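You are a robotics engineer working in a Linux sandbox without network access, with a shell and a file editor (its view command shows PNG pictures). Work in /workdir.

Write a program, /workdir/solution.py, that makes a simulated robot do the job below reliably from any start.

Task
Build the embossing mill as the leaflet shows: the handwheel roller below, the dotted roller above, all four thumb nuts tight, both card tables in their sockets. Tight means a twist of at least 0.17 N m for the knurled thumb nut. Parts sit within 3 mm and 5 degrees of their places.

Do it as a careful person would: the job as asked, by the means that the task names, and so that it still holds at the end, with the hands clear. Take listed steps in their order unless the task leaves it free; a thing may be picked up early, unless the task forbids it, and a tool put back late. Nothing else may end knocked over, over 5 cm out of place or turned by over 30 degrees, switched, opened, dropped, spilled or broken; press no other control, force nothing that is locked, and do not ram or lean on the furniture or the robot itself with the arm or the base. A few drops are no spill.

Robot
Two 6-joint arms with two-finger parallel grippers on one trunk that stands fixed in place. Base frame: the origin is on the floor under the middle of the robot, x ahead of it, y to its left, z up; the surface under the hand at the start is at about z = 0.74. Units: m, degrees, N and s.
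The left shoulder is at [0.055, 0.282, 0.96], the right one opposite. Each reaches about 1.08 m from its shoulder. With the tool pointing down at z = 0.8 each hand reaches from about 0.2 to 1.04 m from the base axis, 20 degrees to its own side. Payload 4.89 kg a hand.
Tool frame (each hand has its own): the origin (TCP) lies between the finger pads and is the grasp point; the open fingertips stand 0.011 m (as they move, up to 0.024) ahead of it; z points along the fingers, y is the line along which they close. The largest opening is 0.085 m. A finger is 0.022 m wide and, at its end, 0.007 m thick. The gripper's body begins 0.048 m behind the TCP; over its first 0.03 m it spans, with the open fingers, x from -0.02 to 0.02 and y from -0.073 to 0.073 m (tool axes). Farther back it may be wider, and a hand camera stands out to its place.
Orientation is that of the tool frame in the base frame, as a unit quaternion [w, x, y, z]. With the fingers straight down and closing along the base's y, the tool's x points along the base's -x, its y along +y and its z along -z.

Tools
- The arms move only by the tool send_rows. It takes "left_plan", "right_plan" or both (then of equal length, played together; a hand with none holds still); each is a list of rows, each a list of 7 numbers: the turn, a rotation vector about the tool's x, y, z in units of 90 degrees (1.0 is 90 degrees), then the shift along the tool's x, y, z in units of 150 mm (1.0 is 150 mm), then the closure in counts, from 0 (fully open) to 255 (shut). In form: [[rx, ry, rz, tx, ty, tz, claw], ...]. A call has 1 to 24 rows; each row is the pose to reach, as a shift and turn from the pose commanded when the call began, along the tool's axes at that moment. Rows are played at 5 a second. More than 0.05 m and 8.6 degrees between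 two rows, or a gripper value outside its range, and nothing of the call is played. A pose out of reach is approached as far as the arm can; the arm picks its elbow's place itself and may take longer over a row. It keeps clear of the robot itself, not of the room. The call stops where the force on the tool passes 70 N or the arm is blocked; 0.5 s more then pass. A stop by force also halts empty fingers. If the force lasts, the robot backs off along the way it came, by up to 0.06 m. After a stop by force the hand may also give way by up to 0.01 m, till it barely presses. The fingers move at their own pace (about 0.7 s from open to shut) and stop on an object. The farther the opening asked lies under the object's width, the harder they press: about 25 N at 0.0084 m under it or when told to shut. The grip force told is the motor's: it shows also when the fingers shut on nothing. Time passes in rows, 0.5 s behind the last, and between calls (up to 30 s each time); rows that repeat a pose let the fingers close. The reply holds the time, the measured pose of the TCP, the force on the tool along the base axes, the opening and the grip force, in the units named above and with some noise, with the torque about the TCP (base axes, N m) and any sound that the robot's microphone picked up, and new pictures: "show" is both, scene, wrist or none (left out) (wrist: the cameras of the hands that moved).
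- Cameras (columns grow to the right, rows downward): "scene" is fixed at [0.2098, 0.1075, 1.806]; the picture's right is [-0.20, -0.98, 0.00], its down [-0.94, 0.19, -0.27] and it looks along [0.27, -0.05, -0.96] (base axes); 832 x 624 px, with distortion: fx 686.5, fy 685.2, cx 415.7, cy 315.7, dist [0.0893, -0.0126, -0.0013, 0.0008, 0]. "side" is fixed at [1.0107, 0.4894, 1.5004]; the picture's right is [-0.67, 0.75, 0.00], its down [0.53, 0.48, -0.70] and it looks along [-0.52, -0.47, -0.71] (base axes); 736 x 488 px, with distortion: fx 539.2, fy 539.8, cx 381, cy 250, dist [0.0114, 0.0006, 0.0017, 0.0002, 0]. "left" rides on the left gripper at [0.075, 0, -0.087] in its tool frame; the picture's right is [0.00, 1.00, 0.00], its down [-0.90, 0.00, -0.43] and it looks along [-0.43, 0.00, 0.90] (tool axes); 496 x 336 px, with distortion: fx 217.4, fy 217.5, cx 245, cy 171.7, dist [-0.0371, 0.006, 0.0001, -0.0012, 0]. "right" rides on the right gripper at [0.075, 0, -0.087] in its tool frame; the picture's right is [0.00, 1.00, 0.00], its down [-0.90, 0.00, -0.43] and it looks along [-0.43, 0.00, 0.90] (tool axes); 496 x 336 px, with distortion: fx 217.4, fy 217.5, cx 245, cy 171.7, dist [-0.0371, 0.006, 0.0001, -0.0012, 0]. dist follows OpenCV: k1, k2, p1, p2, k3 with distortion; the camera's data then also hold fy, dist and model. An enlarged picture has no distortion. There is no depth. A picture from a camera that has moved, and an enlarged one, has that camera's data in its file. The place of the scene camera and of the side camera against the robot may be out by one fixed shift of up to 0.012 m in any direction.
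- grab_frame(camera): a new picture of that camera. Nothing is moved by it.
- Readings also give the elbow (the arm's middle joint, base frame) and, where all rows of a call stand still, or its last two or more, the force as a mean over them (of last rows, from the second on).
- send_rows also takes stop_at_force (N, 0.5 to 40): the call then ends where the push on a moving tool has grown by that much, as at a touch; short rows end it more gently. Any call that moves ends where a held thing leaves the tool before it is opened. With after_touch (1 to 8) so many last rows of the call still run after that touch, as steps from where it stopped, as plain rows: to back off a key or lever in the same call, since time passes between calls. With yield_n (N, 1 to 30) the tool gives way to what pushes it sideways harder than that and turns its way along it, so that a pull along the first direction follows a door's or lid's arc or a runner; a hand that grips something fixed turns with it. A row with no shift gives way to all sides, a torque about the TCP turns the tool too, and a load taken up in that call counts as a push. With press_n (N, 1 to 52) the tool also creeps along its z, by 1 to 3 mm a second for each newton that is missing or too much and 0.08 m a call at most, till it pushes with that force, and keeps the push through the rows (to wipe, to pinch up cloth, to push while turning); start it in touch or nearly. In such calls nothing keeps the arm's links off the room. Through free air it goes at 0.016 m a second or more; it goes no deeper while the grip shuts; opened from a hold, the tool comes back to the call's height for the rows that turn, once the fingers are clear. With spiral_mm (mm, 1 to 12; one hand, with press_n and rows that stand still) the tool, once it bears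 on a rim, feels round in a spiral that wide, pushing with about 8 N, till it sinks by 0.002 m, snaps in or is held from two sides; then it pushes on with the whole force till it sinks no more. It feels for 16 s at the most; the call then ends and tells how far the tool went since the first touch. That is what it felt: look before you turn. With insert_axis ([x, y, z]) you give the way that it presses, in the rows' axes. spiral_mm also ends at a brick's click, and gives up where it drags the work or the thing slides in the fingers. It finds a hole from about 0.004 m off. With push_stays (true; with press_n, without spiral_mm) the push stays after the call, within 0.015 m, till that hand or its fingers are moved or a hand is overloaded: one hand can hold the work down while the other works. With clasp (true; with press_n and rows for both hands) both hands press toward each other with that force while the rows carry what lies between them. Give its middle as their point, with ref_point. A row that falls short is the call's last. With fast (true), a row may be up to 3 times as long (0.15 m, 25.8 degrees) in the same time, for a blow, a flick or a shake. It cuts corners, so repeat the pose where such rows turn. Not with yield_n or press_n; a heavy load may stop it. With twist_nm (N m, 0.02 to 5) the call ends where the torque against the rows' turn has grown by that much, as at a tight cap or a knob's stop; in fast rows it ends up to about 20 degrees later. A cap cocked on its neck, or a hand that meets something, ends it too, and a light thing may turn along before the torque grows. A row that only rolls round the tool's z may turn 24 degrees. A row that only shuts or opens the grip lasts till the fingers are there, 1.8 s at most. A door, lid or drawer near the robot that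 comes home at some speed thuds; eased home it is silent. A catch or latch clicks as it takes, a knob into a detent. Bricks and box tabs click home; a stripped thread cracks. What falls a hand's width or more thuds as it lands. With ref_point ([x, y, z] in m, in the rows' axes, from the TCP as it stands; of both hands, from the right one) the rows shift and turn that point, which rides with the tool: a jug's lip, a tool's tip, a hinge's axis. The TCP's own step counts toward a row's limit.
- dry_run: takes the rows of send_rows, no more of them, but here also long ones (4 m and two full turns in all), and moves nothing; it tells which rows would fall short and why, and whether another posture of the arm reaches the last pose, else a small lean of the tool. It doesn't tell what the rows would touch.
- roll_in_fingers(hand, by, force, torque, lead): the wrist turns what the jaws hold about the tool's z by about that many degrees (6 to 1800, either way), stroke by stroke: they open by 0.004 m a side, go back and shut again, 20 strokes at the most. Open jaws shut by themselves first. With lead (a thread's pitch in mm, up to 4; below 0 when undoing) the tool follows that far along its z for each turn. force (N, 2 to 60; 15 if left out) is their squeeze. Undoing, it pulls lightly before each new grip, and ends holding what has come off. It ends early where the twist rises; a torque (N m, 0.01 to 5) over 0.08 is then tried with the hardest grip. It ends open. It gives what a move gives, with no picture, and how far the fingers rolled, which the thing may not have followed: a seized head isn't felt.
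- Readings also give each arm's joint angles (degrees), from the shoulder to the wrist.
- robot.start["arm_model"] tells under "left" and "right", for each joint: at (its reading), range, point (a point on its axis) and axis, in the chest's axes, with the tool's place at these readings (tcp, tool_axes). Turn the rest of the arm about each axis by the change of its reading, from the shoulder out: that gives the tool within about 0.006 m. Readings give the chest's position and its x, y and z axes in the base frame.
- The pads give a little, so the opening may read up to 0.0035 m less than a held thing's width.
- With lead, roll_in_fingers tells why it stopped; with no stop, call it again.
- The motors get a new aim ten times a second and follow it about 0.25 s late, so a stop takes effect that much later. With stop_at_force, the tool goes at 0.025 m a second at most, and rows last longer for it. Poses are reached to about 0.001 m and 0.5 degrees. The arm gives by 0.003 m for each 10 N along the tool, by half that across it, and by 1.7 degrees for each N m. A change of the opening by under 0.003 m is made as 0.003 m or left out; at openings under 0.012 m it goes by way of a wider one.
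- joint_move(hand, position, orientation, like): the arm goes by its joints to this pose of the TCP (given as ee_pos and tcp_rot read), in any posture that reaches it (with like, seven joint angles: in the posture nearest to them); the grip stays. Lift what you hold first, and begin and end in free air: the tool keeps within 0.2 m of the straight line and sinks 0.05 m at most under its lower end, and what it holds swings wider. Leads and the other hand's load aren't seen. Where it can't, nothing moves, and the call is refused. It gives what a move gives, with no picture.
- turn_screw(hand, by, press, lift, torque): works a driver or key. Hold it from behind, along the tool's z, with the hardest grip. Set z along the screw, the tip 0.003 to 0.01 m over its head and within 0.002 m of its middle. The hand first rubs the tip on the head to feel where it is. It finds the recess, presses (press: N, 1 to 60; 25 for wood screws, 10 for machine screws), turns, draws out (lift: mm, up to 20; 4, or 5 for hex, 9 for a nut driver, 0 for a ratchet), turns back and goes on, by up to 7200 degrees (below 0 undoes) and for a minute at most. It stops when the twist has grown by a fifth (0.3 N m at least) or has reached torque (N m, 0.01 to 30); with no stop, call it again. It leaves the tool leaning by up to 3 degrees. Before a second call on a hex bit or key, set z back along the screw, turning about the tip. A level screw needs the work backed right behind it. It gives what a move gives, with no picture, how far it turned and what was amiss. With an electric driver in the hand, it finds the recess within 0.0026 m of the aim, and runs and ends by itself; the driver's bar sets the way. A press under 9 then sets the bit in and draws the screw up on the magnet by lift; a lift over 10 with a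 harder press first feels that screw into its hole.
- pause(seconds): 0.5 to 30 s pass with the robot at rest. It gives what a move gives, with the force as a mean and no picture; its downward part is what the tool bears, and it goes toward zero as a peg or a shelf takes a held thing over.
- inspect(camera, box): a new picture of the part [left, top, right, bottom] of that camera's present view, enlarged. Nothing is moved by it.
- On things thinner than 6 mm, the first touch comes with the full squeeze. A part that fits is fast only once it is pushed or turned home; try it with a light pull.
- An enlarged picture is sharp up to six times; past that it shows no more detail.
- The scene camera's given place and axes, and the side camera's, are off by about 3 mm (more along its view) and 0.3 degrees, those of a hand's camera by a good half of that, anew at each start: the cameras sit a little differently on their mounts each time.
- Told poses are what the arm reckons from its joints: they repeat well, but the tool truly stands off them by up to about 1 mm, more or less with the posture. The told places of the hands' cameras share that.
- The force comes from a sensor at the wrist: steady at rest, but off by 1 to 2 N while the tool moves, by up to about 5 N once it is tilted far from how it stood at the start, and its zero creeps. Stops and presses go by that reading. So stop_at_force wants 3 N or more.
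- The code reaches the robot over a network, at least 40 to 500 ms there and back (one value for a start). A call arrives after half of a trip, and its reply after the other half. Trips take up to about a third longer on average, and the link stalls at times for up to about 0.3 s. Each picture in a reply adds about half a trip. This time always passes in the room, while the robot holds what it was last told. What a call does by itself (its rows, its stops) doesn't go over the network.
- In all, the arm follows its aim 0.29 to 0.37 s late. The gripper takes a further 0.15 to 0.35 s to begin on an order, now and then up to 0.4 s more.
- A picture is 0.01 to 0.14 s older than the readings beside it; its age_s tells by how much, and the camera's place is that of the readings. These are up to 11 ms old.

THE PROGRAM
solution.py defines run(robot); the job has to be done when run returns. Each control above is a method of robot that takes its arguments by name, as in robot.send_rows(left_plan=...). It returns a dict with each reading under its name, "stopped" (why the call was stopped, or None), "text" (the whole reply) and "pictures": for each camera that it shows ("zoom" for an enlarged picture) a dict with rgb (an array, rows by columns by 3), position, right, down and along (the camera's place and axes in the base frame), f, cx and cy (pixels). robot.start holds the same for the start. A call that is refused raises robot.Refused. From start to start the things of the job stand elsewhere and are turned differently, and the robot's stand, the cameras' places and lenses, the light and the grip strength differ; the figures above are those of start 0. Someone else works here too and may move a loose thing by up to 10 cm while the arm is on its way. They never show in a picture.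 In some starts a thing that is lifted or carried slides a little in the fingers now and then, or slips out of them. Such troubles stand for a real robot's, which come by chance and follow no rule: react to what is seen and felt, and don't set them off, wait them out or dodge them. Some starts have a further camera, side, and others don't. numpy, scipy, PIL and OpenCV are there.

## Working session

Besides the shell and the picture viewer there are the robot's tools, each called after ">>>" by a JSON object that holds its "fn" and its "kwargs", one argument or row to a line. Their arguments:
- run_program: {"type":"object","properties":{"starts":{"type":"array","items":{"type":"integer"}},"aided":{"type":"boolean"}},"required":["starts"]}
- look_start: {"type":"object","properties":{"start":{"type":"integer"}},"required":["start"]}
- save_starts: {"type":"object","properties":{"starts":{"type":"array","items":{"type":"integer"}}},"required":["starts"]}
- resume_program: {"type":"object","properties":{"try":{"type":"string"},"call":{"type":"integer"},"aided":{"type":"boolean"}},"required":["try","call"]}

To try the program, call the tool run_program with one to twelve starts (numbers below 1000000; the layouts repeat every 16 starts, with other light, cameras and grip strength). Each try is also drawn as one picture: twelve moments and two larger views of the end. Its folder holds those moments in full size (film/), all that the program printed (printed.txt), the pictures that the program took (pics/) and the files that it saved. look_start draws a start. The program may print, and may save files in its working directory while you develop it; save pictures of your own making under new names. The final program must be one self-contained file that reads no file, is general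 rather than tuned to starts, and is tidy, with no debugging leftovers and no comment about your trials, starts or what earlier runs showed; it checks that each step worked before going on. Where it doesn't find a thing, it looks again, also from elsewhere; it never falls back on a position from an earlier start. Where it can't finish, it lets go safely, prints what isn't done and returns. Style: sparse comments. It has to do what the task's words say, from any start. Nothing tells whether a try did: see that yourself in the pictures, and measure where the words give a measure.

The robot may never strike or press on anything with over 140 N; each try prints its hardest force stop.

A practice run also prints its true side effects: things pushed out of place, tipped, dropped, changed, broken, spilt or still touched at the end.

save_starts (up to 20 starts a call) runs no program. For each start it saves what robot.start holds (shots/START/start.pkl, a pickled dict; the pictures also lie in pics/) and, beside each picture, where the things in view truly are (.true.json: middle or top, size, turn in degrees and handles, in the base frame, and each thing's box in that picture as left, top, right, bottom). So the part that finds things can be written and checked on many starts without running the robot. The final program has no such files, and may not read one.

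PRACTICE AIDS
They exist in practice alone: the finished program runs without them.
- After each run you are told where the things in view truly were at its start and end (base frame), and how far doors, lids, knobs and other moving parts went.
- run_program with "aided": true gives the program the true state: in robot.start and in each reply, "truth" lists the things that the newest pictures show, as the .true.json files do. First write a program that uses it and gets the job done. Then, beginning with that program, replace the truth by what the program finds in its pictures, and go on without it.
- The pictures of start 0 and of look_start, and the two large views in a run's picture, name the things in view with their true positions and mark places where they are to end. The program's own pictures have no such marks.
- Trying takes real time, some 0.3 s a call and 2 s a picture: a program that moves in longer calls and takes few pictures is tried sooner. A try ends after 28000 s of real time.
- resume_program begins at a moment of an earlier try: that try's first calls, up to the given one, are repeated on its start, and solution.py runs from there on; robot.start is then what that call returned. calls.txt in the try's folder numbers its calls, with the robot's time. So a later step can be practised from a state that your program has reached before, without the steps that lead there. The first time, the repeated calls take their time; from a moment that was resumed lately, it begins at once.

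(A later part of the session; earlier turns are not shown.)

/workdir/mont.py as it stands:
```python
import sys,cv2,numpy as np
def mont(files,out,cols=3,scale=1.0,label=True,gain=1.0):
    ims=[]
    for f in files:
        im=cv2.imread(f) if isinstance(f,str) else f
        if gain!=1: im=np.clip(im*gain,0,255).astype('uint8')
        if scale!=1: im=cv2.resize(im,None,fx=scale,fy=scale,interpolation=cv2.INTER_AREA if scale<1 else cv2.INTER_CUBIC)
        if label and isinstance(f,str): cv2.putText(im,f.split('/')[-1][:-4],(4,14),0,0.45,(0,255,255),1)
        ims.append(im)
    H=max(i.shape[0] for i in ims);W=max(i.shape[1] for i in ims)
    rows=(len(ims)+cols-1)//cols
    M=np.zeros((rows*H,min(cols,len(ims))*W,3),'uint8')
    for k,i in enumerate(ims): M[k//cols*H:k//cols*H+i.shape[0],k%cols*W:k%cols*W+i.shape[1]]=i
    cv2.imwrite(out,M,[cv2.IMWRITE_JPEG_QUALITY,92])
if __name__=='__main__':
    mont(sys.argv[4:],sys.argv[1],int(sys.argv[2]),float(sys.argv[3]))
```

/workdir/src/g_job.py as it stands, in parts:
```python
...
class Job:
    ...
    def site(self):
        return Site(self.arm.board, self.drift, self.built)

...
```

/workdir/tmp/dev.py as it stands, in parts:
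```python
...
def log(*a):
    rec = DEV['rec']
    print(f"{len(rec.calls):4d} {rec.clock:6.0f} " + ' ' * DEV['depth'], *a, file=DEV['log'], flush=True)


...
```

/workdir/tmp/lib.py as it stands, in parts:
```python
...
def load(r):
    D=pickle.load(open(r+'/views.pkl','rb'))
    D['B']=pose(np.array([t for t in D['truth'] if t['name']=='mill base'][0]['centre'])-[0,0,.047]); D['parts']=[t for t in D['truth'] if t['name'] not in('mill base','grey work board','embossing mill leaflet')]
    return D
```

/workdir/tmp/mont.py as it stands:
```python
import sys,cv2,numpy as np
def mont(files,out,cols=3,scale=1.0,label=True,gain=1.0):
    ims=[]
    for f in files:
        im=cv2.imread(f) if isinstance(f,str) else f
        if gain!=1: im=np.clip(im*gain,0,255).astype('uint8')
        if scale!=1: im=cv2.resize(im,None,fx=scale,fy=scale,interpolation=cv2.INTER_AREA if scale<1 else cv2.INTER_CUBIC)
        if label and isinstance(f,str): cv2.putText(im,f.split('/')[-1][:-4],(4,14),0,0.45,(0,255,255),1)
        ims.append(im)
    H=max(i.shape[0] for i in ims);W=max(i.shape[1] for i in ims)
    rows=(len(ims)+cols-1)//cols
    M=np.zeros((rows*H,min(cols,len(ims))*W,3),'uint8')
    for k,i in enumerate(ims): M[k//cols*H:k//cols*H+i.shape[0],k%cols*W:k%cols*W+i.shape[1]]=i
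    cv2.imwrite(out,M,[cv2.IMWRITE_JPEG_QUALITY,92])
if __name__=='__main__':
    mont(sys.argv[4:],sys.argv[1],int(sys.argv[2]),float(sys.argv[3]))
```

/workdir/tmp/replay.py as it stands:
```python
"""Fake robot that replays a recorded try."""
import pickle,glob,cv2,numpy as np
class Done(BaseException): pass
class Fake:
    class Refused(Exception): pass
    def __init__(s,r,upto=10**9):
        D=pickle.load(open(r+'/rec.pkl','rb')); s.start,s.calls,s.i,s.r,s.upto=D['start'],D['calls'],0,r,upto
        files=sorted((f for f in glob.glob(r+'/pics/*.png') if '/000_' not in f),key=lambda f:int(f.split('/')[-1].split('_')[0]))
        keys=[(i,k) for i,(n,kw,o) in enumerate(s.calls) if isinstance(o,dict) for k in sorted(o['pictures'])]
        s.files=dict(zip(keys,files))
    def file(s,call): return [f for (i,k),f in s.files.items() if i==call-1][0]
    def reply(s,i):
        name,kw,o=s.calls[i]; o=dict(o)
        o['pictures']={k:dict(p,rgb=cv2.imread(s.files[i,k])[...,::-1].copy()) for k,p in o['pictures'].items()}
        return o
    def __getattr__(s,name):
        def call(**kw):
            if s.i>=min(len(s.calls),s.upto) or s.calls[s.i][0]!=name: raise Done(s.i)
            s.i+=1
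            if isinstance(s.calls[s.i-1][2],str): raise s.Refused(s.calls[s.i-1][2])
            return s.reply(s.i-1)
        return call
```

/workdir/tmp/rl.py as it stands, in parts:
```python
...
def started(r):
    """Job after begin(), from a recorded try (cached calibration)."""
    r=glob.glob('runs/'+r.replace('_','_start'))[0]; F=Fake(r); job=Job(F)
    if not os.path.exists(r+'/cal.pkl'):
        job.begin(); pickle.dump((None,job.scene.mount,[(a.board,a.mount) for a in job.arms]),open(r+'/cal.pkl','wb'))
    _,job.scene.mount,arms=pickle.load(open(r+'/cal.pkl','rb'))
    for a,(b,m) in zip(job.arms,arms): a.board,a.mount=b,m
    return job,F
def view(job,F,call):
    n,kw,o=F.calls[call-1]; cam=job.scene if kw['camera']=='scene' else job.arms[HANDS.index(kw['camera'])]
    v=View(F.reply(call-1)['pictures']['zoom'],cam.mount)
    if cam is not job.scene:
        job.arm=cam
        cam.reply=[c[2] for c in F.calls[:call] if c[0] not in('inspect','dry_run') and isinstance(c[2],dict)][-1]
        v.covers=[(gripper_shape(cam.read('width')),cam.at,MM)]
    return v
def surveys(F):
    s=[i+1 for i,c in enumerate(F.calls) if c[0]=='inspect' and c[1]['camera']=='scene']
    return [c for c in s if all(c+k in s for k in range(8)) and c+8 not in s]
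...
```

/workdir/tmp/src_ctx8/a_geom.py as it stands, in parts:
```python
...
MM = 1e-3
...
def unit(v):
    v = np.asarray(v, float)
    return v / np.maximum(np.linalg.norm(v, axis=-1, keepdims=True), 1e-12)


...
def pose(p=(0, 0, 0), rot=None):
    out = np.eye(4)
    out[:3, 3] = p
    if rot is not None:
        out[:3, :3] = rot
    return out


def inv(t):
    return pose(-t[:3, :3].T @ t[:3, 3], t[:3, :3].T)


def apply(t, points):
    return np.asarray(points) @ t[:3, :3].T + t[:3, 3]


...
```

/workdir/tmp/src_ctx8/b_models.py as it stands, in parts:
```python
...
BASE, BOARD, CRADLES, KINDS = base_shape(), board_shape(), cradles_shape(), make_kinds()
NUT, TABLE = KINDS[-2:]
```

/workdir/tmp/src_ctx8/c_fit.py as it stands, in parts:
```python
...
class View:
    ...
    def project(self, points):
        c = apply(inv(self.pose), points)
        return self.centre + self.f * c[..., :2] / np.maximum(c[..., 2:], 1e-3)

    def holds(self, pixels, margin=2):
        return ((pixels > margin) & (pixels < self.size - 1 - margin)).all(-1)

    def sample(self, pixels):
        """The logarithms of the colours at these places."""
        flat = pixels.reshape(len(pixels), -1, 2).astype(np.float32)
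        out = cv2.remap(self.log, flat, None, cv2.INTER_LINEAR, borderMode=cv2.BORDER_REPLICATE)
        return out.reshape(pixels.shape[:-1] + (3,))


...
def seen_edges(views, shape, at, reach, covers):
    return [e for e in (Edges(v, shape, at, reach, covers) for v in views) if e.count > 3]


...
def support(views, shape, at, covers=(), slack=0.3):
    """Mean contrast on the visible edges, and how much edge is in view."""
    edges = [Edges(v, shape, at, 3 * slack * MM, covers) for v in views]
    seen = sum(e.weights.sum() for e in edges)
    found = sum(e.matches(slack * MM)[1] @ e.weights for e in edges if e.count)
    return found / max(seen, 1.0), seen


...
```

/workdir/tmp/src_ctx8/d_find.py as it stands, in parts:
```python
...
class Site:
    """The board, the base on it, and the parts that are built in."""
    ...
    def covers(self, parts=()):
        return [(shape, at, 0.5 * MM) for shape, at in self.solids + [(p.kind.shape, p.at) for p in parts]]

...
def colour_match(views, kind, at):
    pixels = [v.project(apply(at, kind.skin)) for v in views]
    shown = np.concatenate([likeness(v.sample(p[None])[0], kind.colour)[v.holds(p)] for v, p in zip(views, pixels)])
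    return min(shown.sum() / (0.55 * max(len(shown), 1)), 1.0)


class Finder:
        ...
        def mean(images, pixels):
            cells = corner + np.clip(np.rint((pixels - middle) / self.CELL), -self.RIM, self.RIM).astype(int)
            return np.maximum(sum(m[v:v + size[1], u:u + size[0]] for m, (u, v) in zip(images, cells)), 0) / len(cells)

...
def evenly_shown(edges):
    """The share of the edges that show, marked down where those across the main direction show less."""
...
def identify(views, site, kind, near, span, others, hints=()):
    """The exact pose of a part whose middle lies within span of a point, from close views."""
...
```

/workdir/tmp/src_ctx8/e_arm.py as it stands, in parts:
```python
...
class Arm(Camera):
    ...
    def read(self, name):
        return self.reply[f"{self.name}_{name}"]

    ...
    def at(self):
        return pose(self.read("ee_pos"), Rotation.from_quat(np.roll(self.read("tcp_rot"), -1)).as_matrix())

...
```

```bash
cd /workdir; grep -n "card table" runs/023_start266/log.txt | cut -c1-190 | head -60; cat pics.py; cat tmp/rl.py
```

```text
25:  68     90      <card table [ 80.2 346.8  23.5] z[-0.   0.1 57.3] h162.2 s0.60>
36:  68     90      <card table [-155.5 -391.6   22.3] z[ 0.6 57.3 -0.2] h179.4 s0.35>
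858: 561    955  fit_one card table 0.0000
859: 561    955   examine <card table [ 82.4 348.8  22.3] z[-1.9  0.1 57.3] h161.6 s0.60>
862: 566    960      identified <card table [ 81.5 347.7  23.1] z[-0.  -0.  57.3] h162.2 s0.58>
863: 566    960   = examine <card table [ 81.5 347.7  23.1] z[-0.  -0.  57.3] h162.2 s0.58> cpu 5.0
864: 566    960   plan card table [ 81.5 347.7  23.1] z[-0.  -0.  57.3] h162.2 . . 0.0000
866: 567    960   pick <card table [ 81.5 347.7  23.1] z[-0.  -0.  57.3] h162.2 s0.58> <cost 14 w5/20 at[-14.   54.   35.6] tilt0 goal [-42.   -0.1  41.5] z[-0.   0.  57.3] h90.1>
905: 586    996   seen_in_place card table [-42.    0.   41.5]
911: 587    996  fit_one card table 0.0000
913: 588   1000   examine <card table [-160.7 -386.8   25.4] z[-0.1 57.  -5.9] h-179.9 s0.35>
916: 593   1005      identified <card table [-164.5 -355.7   20.2] z[-11.3  -0.5  56.2] h179.6 s0.33>
917: 593   1005    TROUBLE examine the card table isn't where it seemed to be
918: 593   1005   TROUBLE fit_one the card table isn't where it seemed to be
920: 593   1005  search card table 1
921: 593   1005   search_mill card table
928: 600   1040      identified <card table [74.4 19.5 17.4] z[-14.9  -3.2  55.2] h-89.0 s0.40>
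929: 600   1040   = search_mill <card table [74.4 19.5 17.4] z[-14.9  -3.2  55.2] h-89.0 s0.40> cpu 109.4
937: 637   1106       <card table [  43.2 -390.3   21. ] z[-4.2 -7.4 56.7] h127.9 s0.34>
938: 637   1106  fit_one card table 0.0000
939: 637   1106   examine <card table [76.  19.8 16.9] z[-15.   -3.2  55.2] h-88.9 s0.40>
942: 642   1142      identified <card table [83.6 21.5 16.9] z[ 0.9 -2.7 57.2] h90.0 s0.33>
943: 642   1142    TROUBLE examine the card table isn't where it seemed to be
944: 642   1142   TROUBLE fit_one the card table isn't where it seemed to be
946: 642   1142  search card table 2
947: 642   1142   search_mill card table
954: 649   1176      identified <card table [-33.3  -0.3  70.8] z[-16.1   0.2  55. ] h90.3 s0.36>
962: 686   1243       <card table [  40.9 -390.7   20.9] z[-4.  -7.4 56.7] h127.9 s0.33>
963: 686   1243  fit_one card table 4.0000
964: 686   1243   examine <card table [  40.9 -390.7   20.9] z[-4.  -7.4 56.7] h127.9 s0.33>
967: 691   1278      identified <card table [  44.5 -393.7   20.7] z[  0.4 -13.9  55.6] h-51.5 s0.35>
968: 691   1278    TROUBLE examine the card table isn't where it seemed to be
969: 691   1278   TROUBLE fit_one the card table isn't where it seemed to be
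971: 691   1278  search card table 3
972: 691   1278   search_mill card table
979: 698   1313      identified <card table [74.4 23.3 17.7] z[-15.9  -2.5  55. ] h-89.3 s0.41>
980: 698   1313   = search_mill <card table [74.4 23.3 17.7] z[-15.9  -2.5  55. ] h-89.3 s0.21> cpu 132.4
988: 735   1382       <card table [-191.1  132.7   24.1] z[18.9  1.4 54.1] h90.5 s0.33>
989: 735   1382  fit_one card table 8.0000
990: 735   1382   examine <card table [-191.1  132.7   24.1] z[18.9  1.4 54.1] h90.5 s0.33>
993: 740   1417      identified <card table [-184.9  148.1   59.4] z[-16.7   8.1 -54.2] h0.5 s0.22>
994: 740   1417    TROUBLE examine the card table isn't where it seemed to be
995: 740   1417   TROUBLE fit_one the card table isn't where it seemed to be
997: 740   1417  search card table 4
998: 740   1417   search_mill card table
1005: 747   1452      identified <card table [-37.2  -3.5  56.2] z[-0.  -0.  57.3] h-89.8 s0.41>
1006: 747   1452   = search_mill <card table [-37.2  -3.5  56.2] z[-0.  -0.  57.3] h-89.8 s0.41> cpu 125.7
1014: 784   1524       <card table [-189.6 -327.4   24.1] z[12.2  3.1 55.9] h90.8 s0.32>
1015: 784   1524  fit_one card table 12.0000
1016: 784   1524   examine <card table [-38.8  -3.8  56.8] z[ 0.  -0.  57.3] h-89.9 s0.41>
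1019: 789   1559      identified <card table [-38.6  -4.3  58.2] z[ 0.  -0.  57.3] h-89.8 s0.35>
1020: 789   1559    TROUBLE examine the card table isn't where it seemed to be
1021: 789   1559   TROUBLE fit_one the card table isn't where it seemed to be
1023: 789   1559  search card table 5
1024: 789   1559   search_mill card table
1031: 796   1593      identified <card table [74.7 23.4 17.3] z[-15.6  -2.7  55.1] h-89.3 s0.41>
1032: 796   1593   = search_mill <card table [74.7 23.4 17.3] z[-15.6  -2.7  55.1] h-89.3 s0.21> cpu 79.1
1040: 833   1659       <card table [-119.2 -373.8   15.4] z[  0.  -57.2   3.8] h0.0 s0.34>
1041: 833   1659  fit_one card table 12.0000
1043: 834   1692   examine <card table [-121.5 -373.9   15.8] z[ -0.1 -57.2   3.8] h-0.1 s0.34>
"""pics.py OUT COLS SCALE RUN:call,call ... -> montage of the pictures of those calls"""
import sys; sys.path.insert(0,'tmp')
from replay import *
from mont import mont
fs=[]
for a in sys.argv[4:]:
    r,cs=a.split(':'); F=Fake(glob.glob('runs/'+r.replace('_','_start'))[0]); fs+=[F.file(int(c)) for c in cs.split(',')]
mont(fs,sys.argv[1],int(sys.argv[2]),float(sys.argv[3]))
exec(open('tmp/lib.py').read())
exec(open('src/g_job.py').read())
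exec(open('tmp/replay.py').read())
import re
def started(r):
    """Job after begin(), from a recorded try (cached calibration)."""
    r=glob.glob('runs/'+r.replace('_','_start'))[0]; F=Fake(r); job=Job(F)
    if not os.path.exists(r+'/cal.pkl'):
        job.begin(); pickle.dump((None,job.scene.mount,[(a.board,a.mount) for a in job.arms]),open(r+'/cal.pkl','wb'))
    _,job.scene.mount,arms=pickle.load(open(r+'/cal.pkl','rb'))
    for a,(b,m) in zip(job.arms,arms): a.board,a.mount=b,m
    return job,F
def view(job,F,call):
    n,kw,o=F.calls[call-1]; cam=job.scene if kw['camera']=='scene' else job.arms[HANDS.index(kw['camera'])]
    v=View(F.reply(call-1)['pictures']['zoom'],cam.mount)
    if cam is not job.scene:
        job.arm=cam
        cam.reply=[c[2] for c in F.calls[:call] if c[0] not in('inspect','dry_run') and isinstance(c[2],dict)][-1]
        v.covers=[(gripper_shape(cam.read('width')),cam.at,MM)]
    return v
def surveys(F):
    s=[i+1 for i,c in enumerate(F.calls) if c[0]=='inspect' and c[1]['camera']=='scene']
    return [c for c in s if all(c+k in s for k in range(8)) and c+8 not in s]
def examines(r,name):
    job,F=started(r)
    for l in open(F.r+'/log.txt'):
        m=re.match(r' *(\d+) +\d+ +examine <(%s) \[([^\]]*)\]'%name,l)
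        if not m: continue
        c=int(m.group(1)); cs=[i+1 for i in range(c,min(c+6,len(F.calls))) if F.calls[i][0]=='inspect' and F.calls[i][1]['camera']!='scene'][:2]
        if len(cs)==2:
            vs=[view(job,F,i) for i in cs]
            yield c,vs,job.arm.board,np.array(m.group(3).split(),float)
def sheet(ims,cols,scale=1):
    ims=ims+[ims[0]*0]*(-len(ims)%cols)
    cv2.imwrite('tmp/a.jpg',cv2.resize(np.vstack([np.hstack(ims[i:i+cols]) for i in range(0,len(ims),cols)]),None,fx=scale,fy=scale,interpolation=cv2.INTER_AREA))
```

View /workdir/runs/023_start266/film.png

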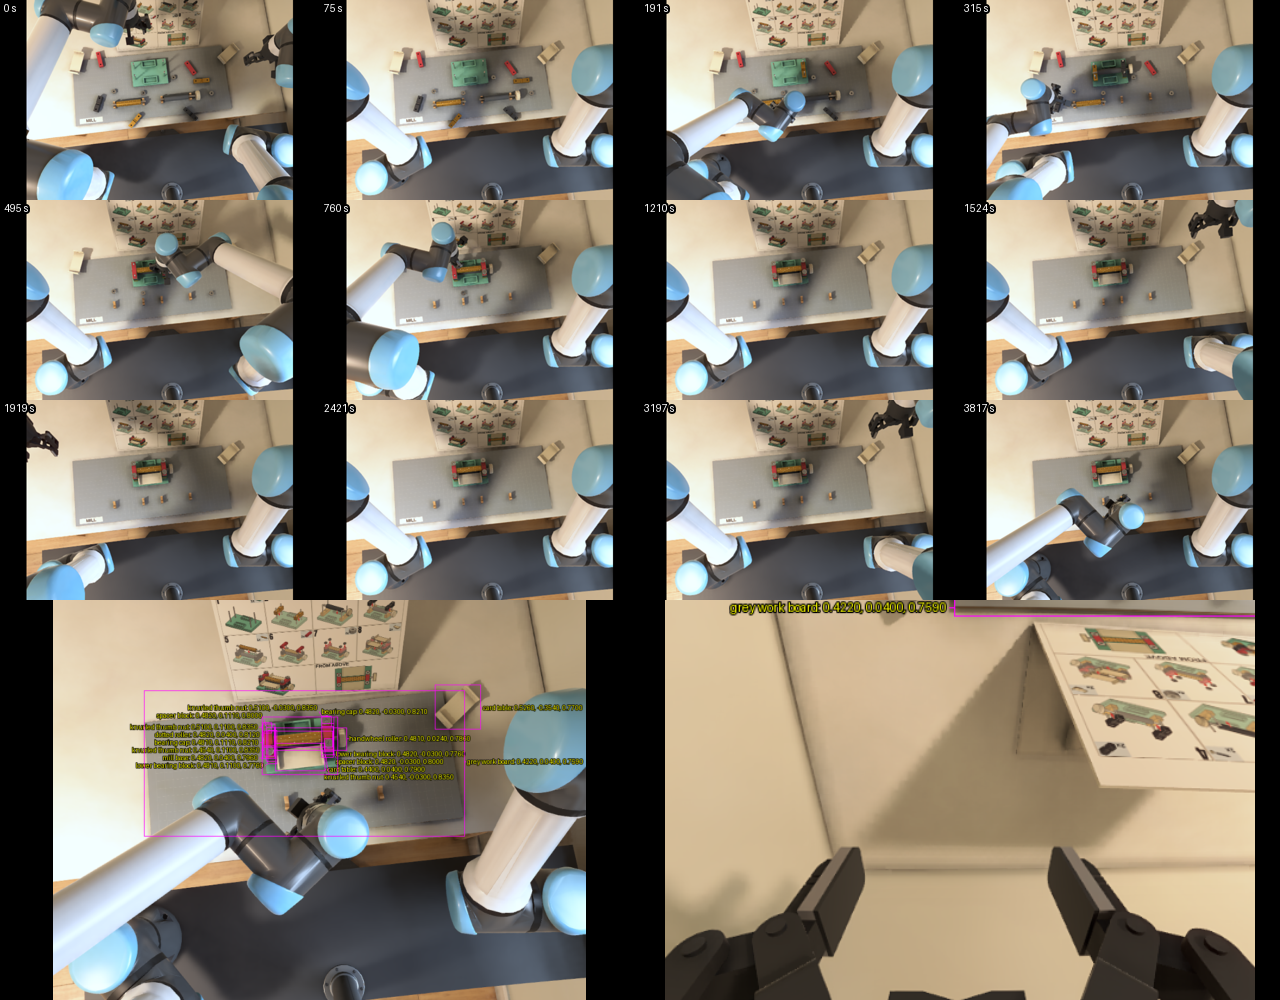

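```bash
cd /workdir && cat src/c_fit.py; cat tmp/lib.py | head -30; cat tmp/replay.py; grep -n "identified <card" runs/023_start266/log.txt | cut -c1-130 | tail -32
```

```text
# ---------------------------------------------------------------- fitting shapes to pictures

class View:
    """An undistorted picture with its camera's pose, and what stands in front of the parts."""

    def __init__(self, picture, mount=np.eye(4)):
        u, _, vt = np.linalg.svd(np.array([picture[k] for k in ("right", "down", "along")], float).T)
        self.told = pose(picture["position"], u @ vt)
        self.pose = self.told @ mount
        self.f, self.centre = float(picture["f"]), np.array([picture["cx"], picture["cy"]]) - 0.5
        self.rgb = np.asarray(picture["rgb"])
        self.size = np.array(self.rgb.shape[1::-1])
        self.log = cv2.GaussianBlur(np.log(self.rgb + np.float32(25)), (0, 0), 0.7)
        self.covers = []

    @property
    def eye(self):
        return self.pose[:3, 3]

    def project(self, points):
        c = apply(inv(self.pose), points)
        return self.centre + self.f * c[..., :2] / np.maximum(c[..., 2:], 1e-3)

    def holds(self, pixels, margin=2):
        return ((pixels > margin) & (pixels < self.size - 1 - margin)).all(-1)

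    def sample(self, pixels):
        """The logarithms of the colours at these places."""
        flat = pixels.reshape(len(pixels), -1, 2).astype(np.float32)
        out = cv2.remap(self.log, flat, None, cv2.INTER_LINEAR, borderMode=cv2.BORDER_REPLICATE)
        return out.reshape(pixels.shape[:-1] + (3,))


class Outline:
    """The edges of a posed shape that one view shows."""

    def __init__(self, view, shape, at, covers=(), clip=True):
        eye = apply(inv(at), view.eye)
        points, tangents, weights = shape.outline(eye)
        keep = ~shape.hides(eye, points, -0.25 * MM)
        points, tangents, weights = apply(at, points[keep]), tangents[keep] @ at[:3, :3].T, weights[keep]
        pixels = view.project(points)
        along = view.project(points + tangents * 0.1 * MM) - pixels
        depth = (points - view.eye) @ view.pose[:3, 2]
        length = np.linalg.norm(along, axis=1) * depth / (view.f * 0.1 * MM)
        weights = weights * np.minimum(length, 1)
        keep = (depth > 0.02) & (length > 0.25) & (view.holds(pixels) | (not clip))
        for other, where, grow in list(covers) + view.covers:
            back = inv(where)
            keep &= ~other.hides(apply(back, view.eye), apply(back, points), grow)
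        self.points, self.pixels, self.depth, self.weights = points[keep], pixels[keep], depth[keep], weights[keep]
        self.along, self.count = unit(along[keep]), keep.sum()
        self.normals = np.c_[-self.along[:, 1], self.along[:, 0]]


class Edges(Outline):
    """An outline with the contrast across each of its points."""

    def __init__(self, view, shape, at, reach, covers=()):
        super().__init__(view, shape, at, covers)
        if not self.count:
            return
        self.scale = view.f / np.median(self.depth)
        slope = ((self.pixels - view.centre) * self.normals).sum(1) / view.f
        self.pull = (np.c_[self.normals, -slope] * (view.f / self.depth)[:, None]) @ view.pose[:3, :3].T
        self.jacobian = np.c_[self.pull, np.cross(self.points - at[:3, 3], self.pull)]
        self.reach = int(np.clip(reach * self.scale, 4, 120))
        across = np.arange(-self.reach - 1, self.reach + 2)
        taps = np.linspace(-1, 1, 5) * np.clip(0.8 * MM * self.scale, 1.5, 4)
        grid = (self.pixels[:, None, None] + across[None, :, None, None] * self.normals[:, None, None]
                + taps[None, None, :, None] * self.along[:, None, None])
        strip = view.sample(grid).mean(2)
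        self.step = np.linalg.norm(strip[:, 2:] - strip[:, :-2], axis=2)
        beside = ndimage.grey_opening(self.step, size=(1, 9), mode="nearest")
        sharp = np.maximum(self.step - beside - 0.008, 0)
        self.peaks = (self.step >= ndimage.maximum_filter1d(self.step, 3, axis=1)) * sharp / (sharp + 0.05)
        self.peaks[:, [0, -1]] = 0

    def response(self, slack):
        """For each edge point and offset in pixels, how well a contrast within slack supports it."""
        width = max(slack * self.scale, 0.9)
        offsets = np.arange(-int(2 * width) - 1, int(2 * width) + 2)
        log = ndimage.grey_dilation(np.log(self.peaks + 1e-4), structure=-0.5 * (offsets[None] / width) ** 2,
                                    mode="constant", cval=-9)
        return np.exp(log)

    def matches(self, slack):
        """The offset in pixels of the likeliest contrast near each point, and its strength."""
        width = max(slack * self.scale, 1.0)
        value = self.peaks * np.exp(-0.5 * (np.arange(-self.reach, self.reach + 1) / width) ** 2)
        k = np.clip(value.argmax(1), 1, 2 * self.reach - 1)
        rows = np.arange(self.count)
        a, b, c = (self.step[rows, k + d] for d in (-1, 0, 1))
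        return k - self.reach + np.clip(0.5 * (a - c) / np.minimum(a - 2 * b + c, -1e-6), -0.5, 0.5), value[rows, k]


def seen_edges(views, shape, at, reach, covers):
    return [e for e in (Edges(v, shape, at, reach, covers) for v in views) if e.count > 3]


def freedom(shift, degrees, axes=np.eye(3)):
    """Columns that span the motions a fit may make, each as long as the motion that is expected."""
    basis = np.diag(np.r_[np.broadcast_to(shift, 3) * MM, np.radians(np.broadcast_to(degrees, 3))])
    return np.kron(np.eye(2), axes) @ basis[:, basis.any(0)]


def search(views, shape, at, basis, covers=(), rounds=(1.0, 0.45, 0.2), tries=700):
    """Random search for the pose whose edges meet the most contrast."""
    for spread in rounds:
        span = spread * np.linalg.norm((np.abs(basis[:3]) + shape.size * np.abs(basis[3:])), axis=1).max()
        edges = seen_edges(views, shape, at, 2.5 * span, covers)
        if not edges:
            break
        mean, root = np.zeros(basis.shape[1]), spread * np.eye(basis.shape[1])
        for slack in (0.25, 0.18, 0.12, 0.08):
            draws = mean + np.vstack([np.zeros(len(mean)), RNG.standard_normal((tries, len(mean))) @ root.T])
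            scores = 0
            for e in edges:
                table = (e.response(slack * span) * e.weights[:, None]).astype(np.float32)
                index = np.clip(np.rint(draws @ (e.jacobian @ basis).T).astype(int) + e.reach, 0, 2 * e.reach)
                scores = scores + table.ravel()[index + np.arange(e.count) * table.shape[1]].sum(1)
            best = draws[np.argsort(-scores)[:tries // 25]]
            mean = best[:3].mean(0)
            scatter = (best - mean).T @ (best - mean) / len(best)
            root = np.linalg.cholesky(scatter + (0.04 * spread) ** 2 * np.eye(len(mean)))
        at = nudged(at, basis @ best[0])
    return at


def polish(views, shape, at, basis, covers=(), slacks=(0.8, 0.6, 0.4, 0.3, 0.2, 0.2)):
    """Least squares on the nearest contrasts."""
    moved = np.zeros(basis.shape[1])
    for slack in slacks:
        normal, pull = np.eye(len(moved)), -moved
        for e in seen_edges(views, shape, at, 3 * slack * MM, covers):
            offset, strength = e.matches(slack * MM)
            jacobian, weight = e.jacobian @ basis, strength * e.weights
            normal += jacobian.T @ (jacobian * weight[:, None])
            pull = pull + jacobian.T @ (offset * weight)
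        step = np.linalg.solve(normal, pull)
        moved += step
        at = nudged(at, basis @ step)
    return at


def support(views, shape, at, covers=(), slack=0.3):
    """Mean contrast on the visible edges, and how much edge is in view."""
    edges = [Edges(v, shape, at, 3 * slack * MM, covers) for v in views]
    seen = sum(e.weights.sum() for e in edges)
    found = sum(e.matches(slack * MM)[1] @ e.weights for e in edges if e.count)
    return found / max(seen, 1.0), seen


def calibrate(views, shape, at):
    """The shape's pose and the error of the hand camera's mount that agree with all views."""
    mount, moved = inv(views[0].told) @ views[0].pose, np.zeros(12)
    basis = block_diag(freedom(5, (0.05, 0.05, 1)), freedom((1.5, 1.5, 2.5), 0.15))
    own = [polish([v], shape, search([v], shape, at, freedom(3, 0.5)), freedom(2, 1)) for v in views]
    fits = []
    for view, fit in zip(views, own):
        e = Edges(view, shape, fit, MM)
        weight = e.matches(0.2 * MM)[1] * e.weights
        spread = np.linalg.inv(e.jacobian.T @ (e.jacobian * weight[:, None]) + 1e4 * np.eye(6))
        fits.append((inv(view.pose) @ fit, np.linalg.inv(spread + np.diag(np.r_[[0.3 * MM] * 3, [1e-3] * 3] ** 2))))
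    for _ in range(4):
        normal, pull = np.eye(12), -moved
        for view, (seen, trust) in zip(views, fits):
            camera = view.told @ mount
            fit, rot = camera @ seen, camera[:3, :3]
            lever = np.cross(rot.T, fit[:3, 3] - camera[:3, 3]).T
            jacobian = np.c_[np.eye(6), -np.block([[rot, lever], [np.zeros((3, 3)), rot]])] @ basis
            normal += jacobian.T @ trust @ jacobian
            pull = pull + jacobian.T @ trust @ np.r_[fit[:3, 3] - at[:3, 3], rotvec(at, fit)]
        step = np.linalg.solve(normal, pull)
        moved += step
        at, mount = nudged(at, (basis @ step)[:6]), mount @ nudged(np.eye(4), (basis @ step)[6:])
    for view in views:
        view.pose = view.told @ mount
    return at, mount
import pickle,glob,time,os,sys
exec(''.join(open(f).read() for f in sorted(glob.glob('src/[a-f]_*.py')))+open('tmp/vis.py').read())
from mont import mont
np.set_printoptions(precision=2,suppress=True,linewidth=220)
RUNS=sorted(glob.glob('runs/00[89]_start*'),key=lambda r:int(r.split('start')[1])%16)
def load(r):
    D=pickle.load(open(r+'/views.pkl','rb'))
    D['B']=pose(np.array([t for t in D['truth'] if t['name']=='mill base'][0]['centre'])-[0,0,.047]); D['parts']=[t for t in D['truth'] if t['name'] not in('mill base','grey work board','embossing mill leaflet')]
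    return D
"""Fake robot that replays a recorded try."""
import pickle,glob,cv2,numpy as np
class Done(BaseException): pass
class Fake:
    class Refused(Exception): pass
    def __init__(s,r,upto=10**9):
        D=pickle.load(open(r+'/rec.pkl','rb')); s.start,s.calls,s.i,s.r,s.upto=D['start'],D['calls'],0,r,upto
        files=sorted((f for f in glob.glob(r+'/pics/*.png') if '/000_' not in f),key=lambda f:int(f.split('/')[-1].split('_')[0]))
        keys=[(i,k) for i,(n,kw,o) in enumerate(s.calls) if isinstance(o,dict) for k in sorted(o['pictures'])]
        s.files=dict(zip(keys,files))
    def file(s,call): return [f for (i,k),f in s.files.items() if i==call-1][0]
    def reply(s,i):
        name,kw,o=s.calls[i]; o=dict(o)
        o['pictures']={k:dict(p,rgb=cv2.imread(s.files[i,k])[...,::-1].copy()) for k,p in o['pictures'].items()}
        return o
    def __getattr__(s,name):
        def call(**kw):
            if s.i>=min(len(s.calls),s.upto) or s.calls[s.i][0]!=name: raise Done(s.i)
            s.i+=1
            if isinstance(s.calls[s.i-1][2],str): raise s.Refused(s.calls[s.i-1][2])
            return s.reply(s.i-1)
        return call
1031: 796   1593      identified <card table [74.7 23.4 17.3] z[-15.6  -2.7  55.1] h-89.3 s0.41>
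1046: 839   1698      identified <card table [ -93.5 -351.8   20.5] z[ 0.  -0.  57.3] h180.0 s0.24>
1058: 846   1727      identified <card table [-35.5   2.2  62.7] z[-12.8  -0.6  55.8] h90.2 s0.35>
1072: 889   1828      identified <card table [-184.  -295.6   44.7] z[-18.3   0.1 -54.3] h0.4 s0.22>
1084: 896   1855      identified <card table [74.7 23.1 17.4] z[-16.   -2.7  55. ] h-89.2 s0.40>
1098: 938   1954      identified <card table [ 78.5 319.9  25.7] z[-3.6 -5.1 57. ] h90.2 s0.20>
1110: 945   1982      identified <card table [-33.2  -0.   71. ] z[-16.3   0.   54.9] h90.3 s0.37>
1125: 988   2084      identified <card table [-208.1  298.8   63.6] z[56.9 -0.1 -7. ] h149.9 s0.26>
1137: 995   2116      identified <card table [75.  23.  17.1] z[-15.4  -2.7  55.1] h-89.3 s0.40>
1152:1038   2221      identified <card table [-185.1   53.7   58. ] z[-16.9  -0.5 -54.7] h179.8 s0.27>
1164:1045   2249      identified <card table [-38.4   0.6  56. ] z[ -3.2 -13.2  55.7] h-89.0 s0.38>
1178:1087   2352      identified <card table [ -29.7 -145.3   15.5] z[-12.3   2.3  55.9] h89.3 s0.28>
1190:1094   2388      identified <card table [74.4 23.5 17.9] z[-15.8  -2.6  55. ] h-89.3 s0.41>
1205:1137   2501      identified <card table [-184.3 -195.1   57.5] z[-17.4   0.9 -54.6] h-179.6 s0.25>
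1217:1144   2536      identified <card table [74.5 19.1 17.7] z[-16.1  -3.   54.9] h-89.1 s0.40>
1232:1187   2649      identified <card table [ -11.9 -118.1  140.5] z[ 0.5 55.8 13. ] h-72.4 s0.31>
1244:1194   2683      identified <card table [78.4 22.4 13.8] z[-16.4  -3.   54.8] h-89.0 s0.39>
1259:1237   2794      identified <card table [ -40.  -411.9    7.7] z[ 0.  -0.  57.3] h180.0 s0.22>
1271:1244   2829      identified <card table [-42.4   5.4  56.2] z[  7.4  -0.7 -56.8] h90.6 s0.38>
1285:1286   2940      identified <card table [ 67.  133.4  39.6] z[-40.5   0.4  40.5] h-0.6 s0.23>
1297:1293   2974      identified <card table [-32.9   0.   70.6] z[-16.    0.3  55. ] h90.4 s0.36>
1311:1336   3091      identified <card table [-187.2  173.    40.6] z[14.   0.4 55.6] h0.2 s0.21>
1323:1343   3125      identified <card table [-20.4  27.3 103.7] z[ 56.1   0.8 -11.6] h-47.9 s0.30>
1336:1385   3232      identified <card table [-47.4 -20.4  74.7] z[ 54.5  -4.9 -17. ] h-148.7 s0.32>
1348:1392   3263      identified <card table [74.3 23.3 17.9] z[-16.1  -2.2  54.9] h-89.6 s0.41>
1363:1435   3380      identified <card table [-192.1 -216.3   22.2] z[20.6  0.1 53.5] h0.3 s0.24>
1375:1442   3411      identified <card table [-37.3   4.2  55.9] z[ 0.  -0.  57.3] h90.4 s0.42>
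1390:1485   3523      identified <card table [ 128.  -205.8    8.8] z[24.3  9.8 51. ] h-88.8 s0.31>
1402:1492   3560      identified <card table [78.7 23.1 13.2] z[-15.7  -2.9  55. ] h-89.1 s0.40>
1417:1535   3670      identified <card table [  11.9 -327.5   26.6] z[ 0.  -0.  57.3] h179.9 s0.31>
1429:1542   3704      identified <card table [74.6 23.3 17.9] z[-17.   -2.6  54.6] h-89.2 s0.42>
1443:1584   3816      identified <card table [-185.1   47.9   57.3] z[-16.9   0.4 -54.8] h0.0 s0.26>
```

```bash
cd /workdir && python3 pics.py tmp/a.jpg 2 0.6 023_266:689,691,564,566 && ls runs/023_start266/pics | wc -l && sed -n '964,967p' runs/023_start266/log.txt | cut -c1-150
```

```text
1620
 686   1243   examine <card table [  40.9 -390.7   20.9] z[-4.  -7.4 56.7] h127.9 s0.33>
 688   1276    - send r 8  [ 108.9 -390.2  164.5] z[-16.8   0.2 -54.8] h90.2 w84.6 g0 [ 0.1 -0.3 -0.4] 
 690   1278    - send r 6  [  12.9 -390.9  177.5] z[ 17.9  -0.2 -54.4] h89.9 w84.6 g0 [ 0.9  0.2 -1.2] 
 691   1278      identified <card table [  44.5 -393.7   20.7] z[  0.4 -13.9  55.6] h-51.5 s0.35>
```

View /workdir/tmp/a.jpg

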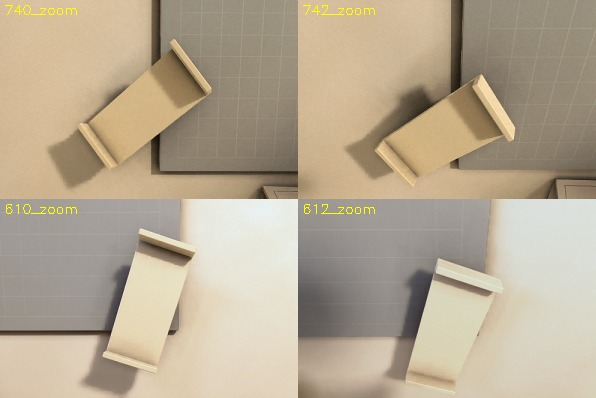

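```bash
cd /workdir && cat tmp/vis.py; cat > tmp/t51.py <<'E'
exec(open('tmp/rl.py').read())
job,F=started('023_266'); vs=[view(job,F,c) for c in (689,691)]; B=job.arm.board; site=Site(B)
p=identify(vs,site,TABLE,B[:3,3]+(.041,-.39,.021),np.array([.03,.03,0]),[]); print(p.score,(inv(B)@p.at)[:3,3]*1000,p.at[:3,2])
for v in vs:
    px=v.project(apply(p.at,TABLE.skin)); L=v.sample(px[None])[0]
    print('colour',colour_match([v],TABLE,p.at),np.percentile(L[:,0]-L[:,1],[10,50,90]),np.percentile(L[:,1]-L[:,2],[10,50,90]),np.percentile(L[:,1],[10,50,90]),'edges',evenly_shown(seen_edges([v],TABLE.shape,p.at,MM,site.covers())),support([v],TABLE.shape,p.at)[0])
c=surveys(F)[0]; vs=[view(job,F,c+i) for i in range(8)]
print('scene colour',colour_match(vs,TABLE,p.at))
for v in vs:
    px=v.project(apply(p.at,TABLE.skin))
    if v.holds(px).mean()>.5:
        L=v.sample(px[None])[0]; print(np.percentile(L[:,0]-L[:,1],[10,50,90]),np.percentile(L[:,1]-L[:,2],[10,50,90]),np.percentile(L[:,1],[10,50,90]))
E
python3 tmp/t51.py 2>&1 | head -20
```

```text
def draw(view,items,k=1):
    im=cv2.resize(view.rgb[...,::-1],None,fx=k,fy=k,interpolation=cv2.INTER_CUBIC)
    for it in items:
        shape,at=it[:2]
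        e=Edges(view,shape,at,1*MM,it[2] if len(it)>2 else ())
        if not e.count: continue
        st=e.matches(0.3*MM)[1]
        for p,s in zip(e.pixels,st):
            cv2.circle(im,(int(round((p[0]+.5)*k-.5)),int(round((p[1]+.5)*k-.5))),1,(0,255,0) if s>0.3 else (255,0,255),-1)
    return im
0.3523039122796278 [  44.49 -393.7    20.73] [ 0.01 -0.24  0.97]
colour 0.5704788 [0.13 0.14 0.16] [0.25 0.27 0.29] [5.   5.32 5.34] edges 0.6371618433377817 0.6371618433377817
colour 0.58558583 [0.12 0.14 0.16] [0.23 0.27 0.29] [4.97 5.31 5.35] edges 0.5956514748762286 0.5956514748762285
scene colour 0.80283695
[0.11 0.13 0.15] [0.21 0.25 0.29] [4.96 5.24 5.36]
```

```bash
cd /workdir; for r in runs/*; do n=$(ls $r/pics 2>/dev/null | wc -l); [ $n -gt 0 ] && echo -n "${r#runs/}:$n "; done; echo; ls shots | tr '\n' ' '; cat > tmp/t52.py <<'E'
"""tints of truly identified parts and of the board beside them, in close views"""
exec(open('tmp/rl.py').read())
out=[]
for r in sys.argv[1:]:
    job,F=started(r); lines=open(F.r+'/log.txt').read().split('\n')
    for l in lines:
        m=re.match(r' *(\d+) +\d+ += examine <([a-z ]+) \[([^\]]*)\] z\[([^\]]*)\] h(\S+) s([\d.]+)',l)
        if not m or float(m.group(6))<.42: continue
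        c=int(m.group(1)); kind=[k for k in KINDS if k.name==m.group(2)][0]
        cs=[i+1 for i in range(c-1,c-6,-1) if F.calls[i][0]=='inspect' and F.calls[i][1]['camera']!='scene'][:2]
        vs=[view(job,F,i) for i in cs]; B=job.arm.board
        z=unit(np.array(m.group(4).split(),float))
        if z[2]<.9: continue
        h=np.radians(float(m.group(5))); y=np.array([np.cos(h),np.sin(h),0]); y[2]=-(y@z)/z[2]; y=unit(y)
        at=B@pose(np.array(m.group(3).split(),float)*MM,np.c_[np.cross(y,z),y,z])
        L=np.vstack([v.sample(v.project(apply(at,kind.skin))[None])[0] for v in vs])
        grid=np.mgrid[-.22:.1:.005,-.375:.375:.005,0:1].reshape(3,-1).T; G=[]
        for v in vs:
            px=v.project(apply(B,grid)); px=px[v.holds(px)]
            if len(px): G.append(v.sample(px[None])[0])
        G=np.vstack(G) if G else np.full((1,3),np.nan)
        t=lambda L:np.median(np.c_[L[:,0]-L[:,1],L[:,1]-L[:,2],L[:,1]],0)
        out.append((r,kind.name,(inv(B)@at)[1,3],t(L),t(G),len(G),colour_match(vs,kind,at)))
pickle.dump(out,open('tmp/tints_%s.pkl'%sys.argv[1],'wb'))
E
export OMP_NUM_THREADS=1; A=$(ls -d runs/02[12]_start* | sed 's/runs.//;s/start//' | tr '\n' ' '); B=$(ls -d runs/023_start* | sed 's/runs.//;s/start//' | tr '\n' ' '); (python3 tmp/t52.py $A 2>&1 | tail -3) & python3 tmp/t52.py $B 2>&1 | tail -3; wait; ls tmp/tints*
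```

```text
021_start240:336 021_start241:84 021_start242:312 021_start243:336 021_start244:540 021_start245:412 021_start246:468 021_start247:442 022_start241:502 022_start248:452 022_start250:354 022_start251:456 022_start252:1580 022_start253:374 022_start254:336 022_start255:342 023_start252:524 023_start256:458 023_start258:392 023_start260:284 023_start262:316 023_start264:408 023_start266:1620 023_start270:288 
0 1 10 1000 11 12 13 14 15 16 17 18 2 200 201 202 203 204 205 206 207 208 209 210 211 212 213 214 215 216 217 218 219 29 3 4 5 54321 6 7 8 9 tmp/tints_021_240.pkl
tmp/tints_023_252.pkl
```

```bash
cd /workdir && cat > tmp/t53.py <<'E'
import pickle,glob,numpy as np
np.set_printoptions(precision=2,suppress=True,linewidth=200)
D=[d for f in glob.glob('tmp/tints_*.pkl') for d in pickle.load(open(f,'rb'))]
G=np.array([d[4] for d in D]); print('board',np.nanpercentile(G,[0,5,50,95,100],axis=0).T, 'n',np.percentile([d[5] for d in D],[0,5,50]))
for k in sorted({d[1] for d in D}):
    S=[d for d in D if d[1]==k and d[5]>100]; P=np.array([d[3] for d in S]); G=np.array([d[4] for d in S])
    print(k,len(S),'raw',P.mean(0),P.std(0),np.ptp(P,axis=0),'rel',(P-G).mean(0),(P-G).std(0),np.ptp(P-G,axis=0),'match',np.percentile([d[6] for d in S],[0,5,50]))
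for r in sorted({d[0] for d in D}):
    for s in (1,-1):
        G=np.array([d[4] for d in D if d[0]==r and d[2]*s>0]); print(r,s,np.nanmedian(G,0),np.nanstd(G,0),end=' | ')
    print()
E
python3 tmp/t53.py
```

```text
board [[-0.21 -0.07 -0.02  0.03  0.08]
 [-0.09 -0.06 -0.01  0.06  0.16]
 [ 4.48  4.61  5.01  5.26  5.55]] n [ 251.    712.35 2255.  ]
bearing cap 50 raw [ 0.75 -0.06  4.47] [0.06 0.04 0.13] [0.25 0.19 0.57] rel [ 0.77 -0.05 -0.52] [0.05 0.01 0.09] [0.18 0.08 0.51] match [1. 1. 1.]
card table 46 raw [0.04 0.11 5.32] [0.03 0.04 0.2 ] [0.2  0.18 0.9 ] rel [0.05 0.11 0.32] [0.02 0.02 0.1 ] [0.07 0.1  0.67] match [1. 1. 1.]
dotted roller 25 raw [0.2  0.5  4.79] [0.02 0.03 0.11] [0.09 0.13 0.46] rel [ 0.22  0.51 -0.21] [0.02 0.02 0.07] [0.07 0.07 0.25] match [0.98 1.   1.  ]
handwheel roller 26 raw [-0.02 -0.04  4.65] [0.02 0.03 0.2 ] [0.09 0.13 0.92] rel [-0.   -0.03 -0.24] [0.01 0.02 0.12] [0.04 0.06 0.55] match [0.86 0.96 1.  ]
lower block 52 raw [0.24 0.6  4.76] [0.04 0.06 0.15] [0.19 0.22 0.79] rel [ 0.26  0.6  -0.17] [0.04 0.05 0.15] [0.22 0.17 0.59] match [1. 1. 1.]
spacer block 45 raw [-0.   -0.01  4.34] [0.03 0.04 0.15] [0.17 0.15 0.62] rel [ 0.02 -0.01 -0.62] [0.01 0.01 0.1 ] [0.05 0.06 0.43] match [1. 1. 1.]
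thumb nut 94 raw [0.01 0.03 4.92] [0.03 0.04 0.15] [0.17 0.18 0.75] rel [ 0.04  0.04 -0.11] [0.02 0.02 0.15] [0.16 0.15 0.74] match [1. 1. 1.]
021_240 1 [-0.04 -0.02  5.13] [0.   0.   0.11] | 021_240 -1 [-0.01 -0.02  4.85] [0.06 0.04 0.15] | 
021_241 1 nan nan | 021_241 -1 [-0.01 -0.02  4.61] [0. 0. 0.] | 
021_242 1 [-0.    0.04  5.09] [0.02 0.03 0.07] | 021_242 -1 [-0.02  0.04  4.81] [0.01 0.01 0.06] | 
021_243 1 [-0.04 -0.03  5.21] [0.01 0.01 0.07] | 021_243 -1 [-0.02  0.02  4.87] [0.02 0.03 0.12] | 
021_244 1 [-0.04 -0.05  5.2 ] [0.   0.   0.09] | 021_244 -1 [-0.04 -0.05  4.88] [0.01 0.02 0.1 ] | 
021_245 1 [0.   0.   5.12] [0.02 0.02 0.06] | 021_245 -1 [-0.03  0.01  4.85] [0.01 0.02 0.1 ] | 
021_246 1 [-0.02  0.01  5.07] [0.01 0.02 0.18] | 021_246 -1 [-0.02  0.    4.83] [0.01 0.03 0.09] | 
021_247 1 [-0.03 -0.04  5.14] [0.   0.01 0.07] | 021_247 -1 [-0.02 -0.01  4.81] [0.03 0.03 0.16] | 
022_241 1 [-0.01 -0.03  4.8 ] [0.01 0.01 0.14] | 022_241 -1 [-0.01 -0.02  4.6 ] [0.01 0.   0.07] | 
022_248 1 [0.   0.01 5.02] [0.02 0.02 0.05] | 022_248 -1 [0.08 0.07 4.77] [0.01 0.01 0.06] | 
022_250 1 [-0.05 -0.01  5.15] [0.01 0.01 0.03] | 022_250 -1 [-0.04 -0.    4.97] [0.01 0.02 0.07] | 
022_251 1 [-0.02 -0.01  5.08] [0.02 0.03 0.18] | 022_251 -1 [0.03 0.04 4.62] [0.02 0.01 0.09] | 
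022_252 1 [-0.   -0.03  5.07] [0.   0.01 0.07] | 022_252 -1 [-0.12 -0.08  5.07] [0.01 0.01 0.04] | 
022_253 1 [-0.03 -0.02  4.99] [0.   0.01 0.16] | 022_253 -1 [-0.01  0.02  4.82] [0.06 0.05 0.19] | 
022_254 1 [-0.01 -0.03  5.16] [0.01 0.02 0.07] | 022_254 -1 [-0.01 -0.04  4.93] [0.01 0.01 0.1 ] | 
022_255 1 [-0.03 -0.01  5.1 ] [0.01 0.01 0.03] | 022_255 -1 [-0.02  0.01  4.82] [0.01 0.   0.08] | 
023_252 1 [-0.   -0.03  5.15] [0.   0.   0.07] | 023_252 -1 [-0.12 -0.08  5.12] [0.   0.   0.05] | 
023_256 1 [-0.01 -0.01  5.16] [0.01 0.02 0.17] | 023_256 -1 [0.   0.04 4.85] [0.05 0.06 0.2 ] | 
023_258 1 [-0.06 -0.07  5.14] [0.01 0.02 0.19] | 023_258 -1 [0.01 0.02 5.03] [0.01 0.02 0.1 ] | 
023_260 1 [-0.06 -0.02  4.94] [0.   0.01 0.15] | 023_260 -1 [-0.02  0.02  4.7 ] [0.01 0.02 0.1 ] | 
023_262 1 [-0.05 -0.02  5.18] [0.01 0.04 0.25] | 023_262 -1 [-0.01  0.04  4.71] [0.03 0.04 0.14] | 
023_264 1 [-0.01 -0.    5.  ] [0.03 0.02 0.08] | 023_264 -1 [-0.04 -0.03  4.93] [0.01 0.02 0.06] | 
023_266 1 [0.02 0.03 5.17] [0.01 0.01 0.1 ] | 023_266 -1 [0.04 0.09 5.07] [0.01 0.02 0.1 ] | 
023_270 1 [ 0.01 -0.02  5.22] [0.   0.02 0.05] | 023_270 -1 [-0.04 -0.04  5.01] [0.   0.01 0.03] | 
numpy/lib/_nanfunctions_impl.py:1214: RuntimeWarning: Mean of empty slice
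  return np.nanmean(a, axis, out=out, keepdims=keepdims)
numpy/lib/_nanfunctions_impl.py:2015: RuntimeWarning: Degrees of freedom <= 0 for slice.
  var = nanvar(a, axis=axis, dtype=dtype, out=out, ddof=ddof,
```

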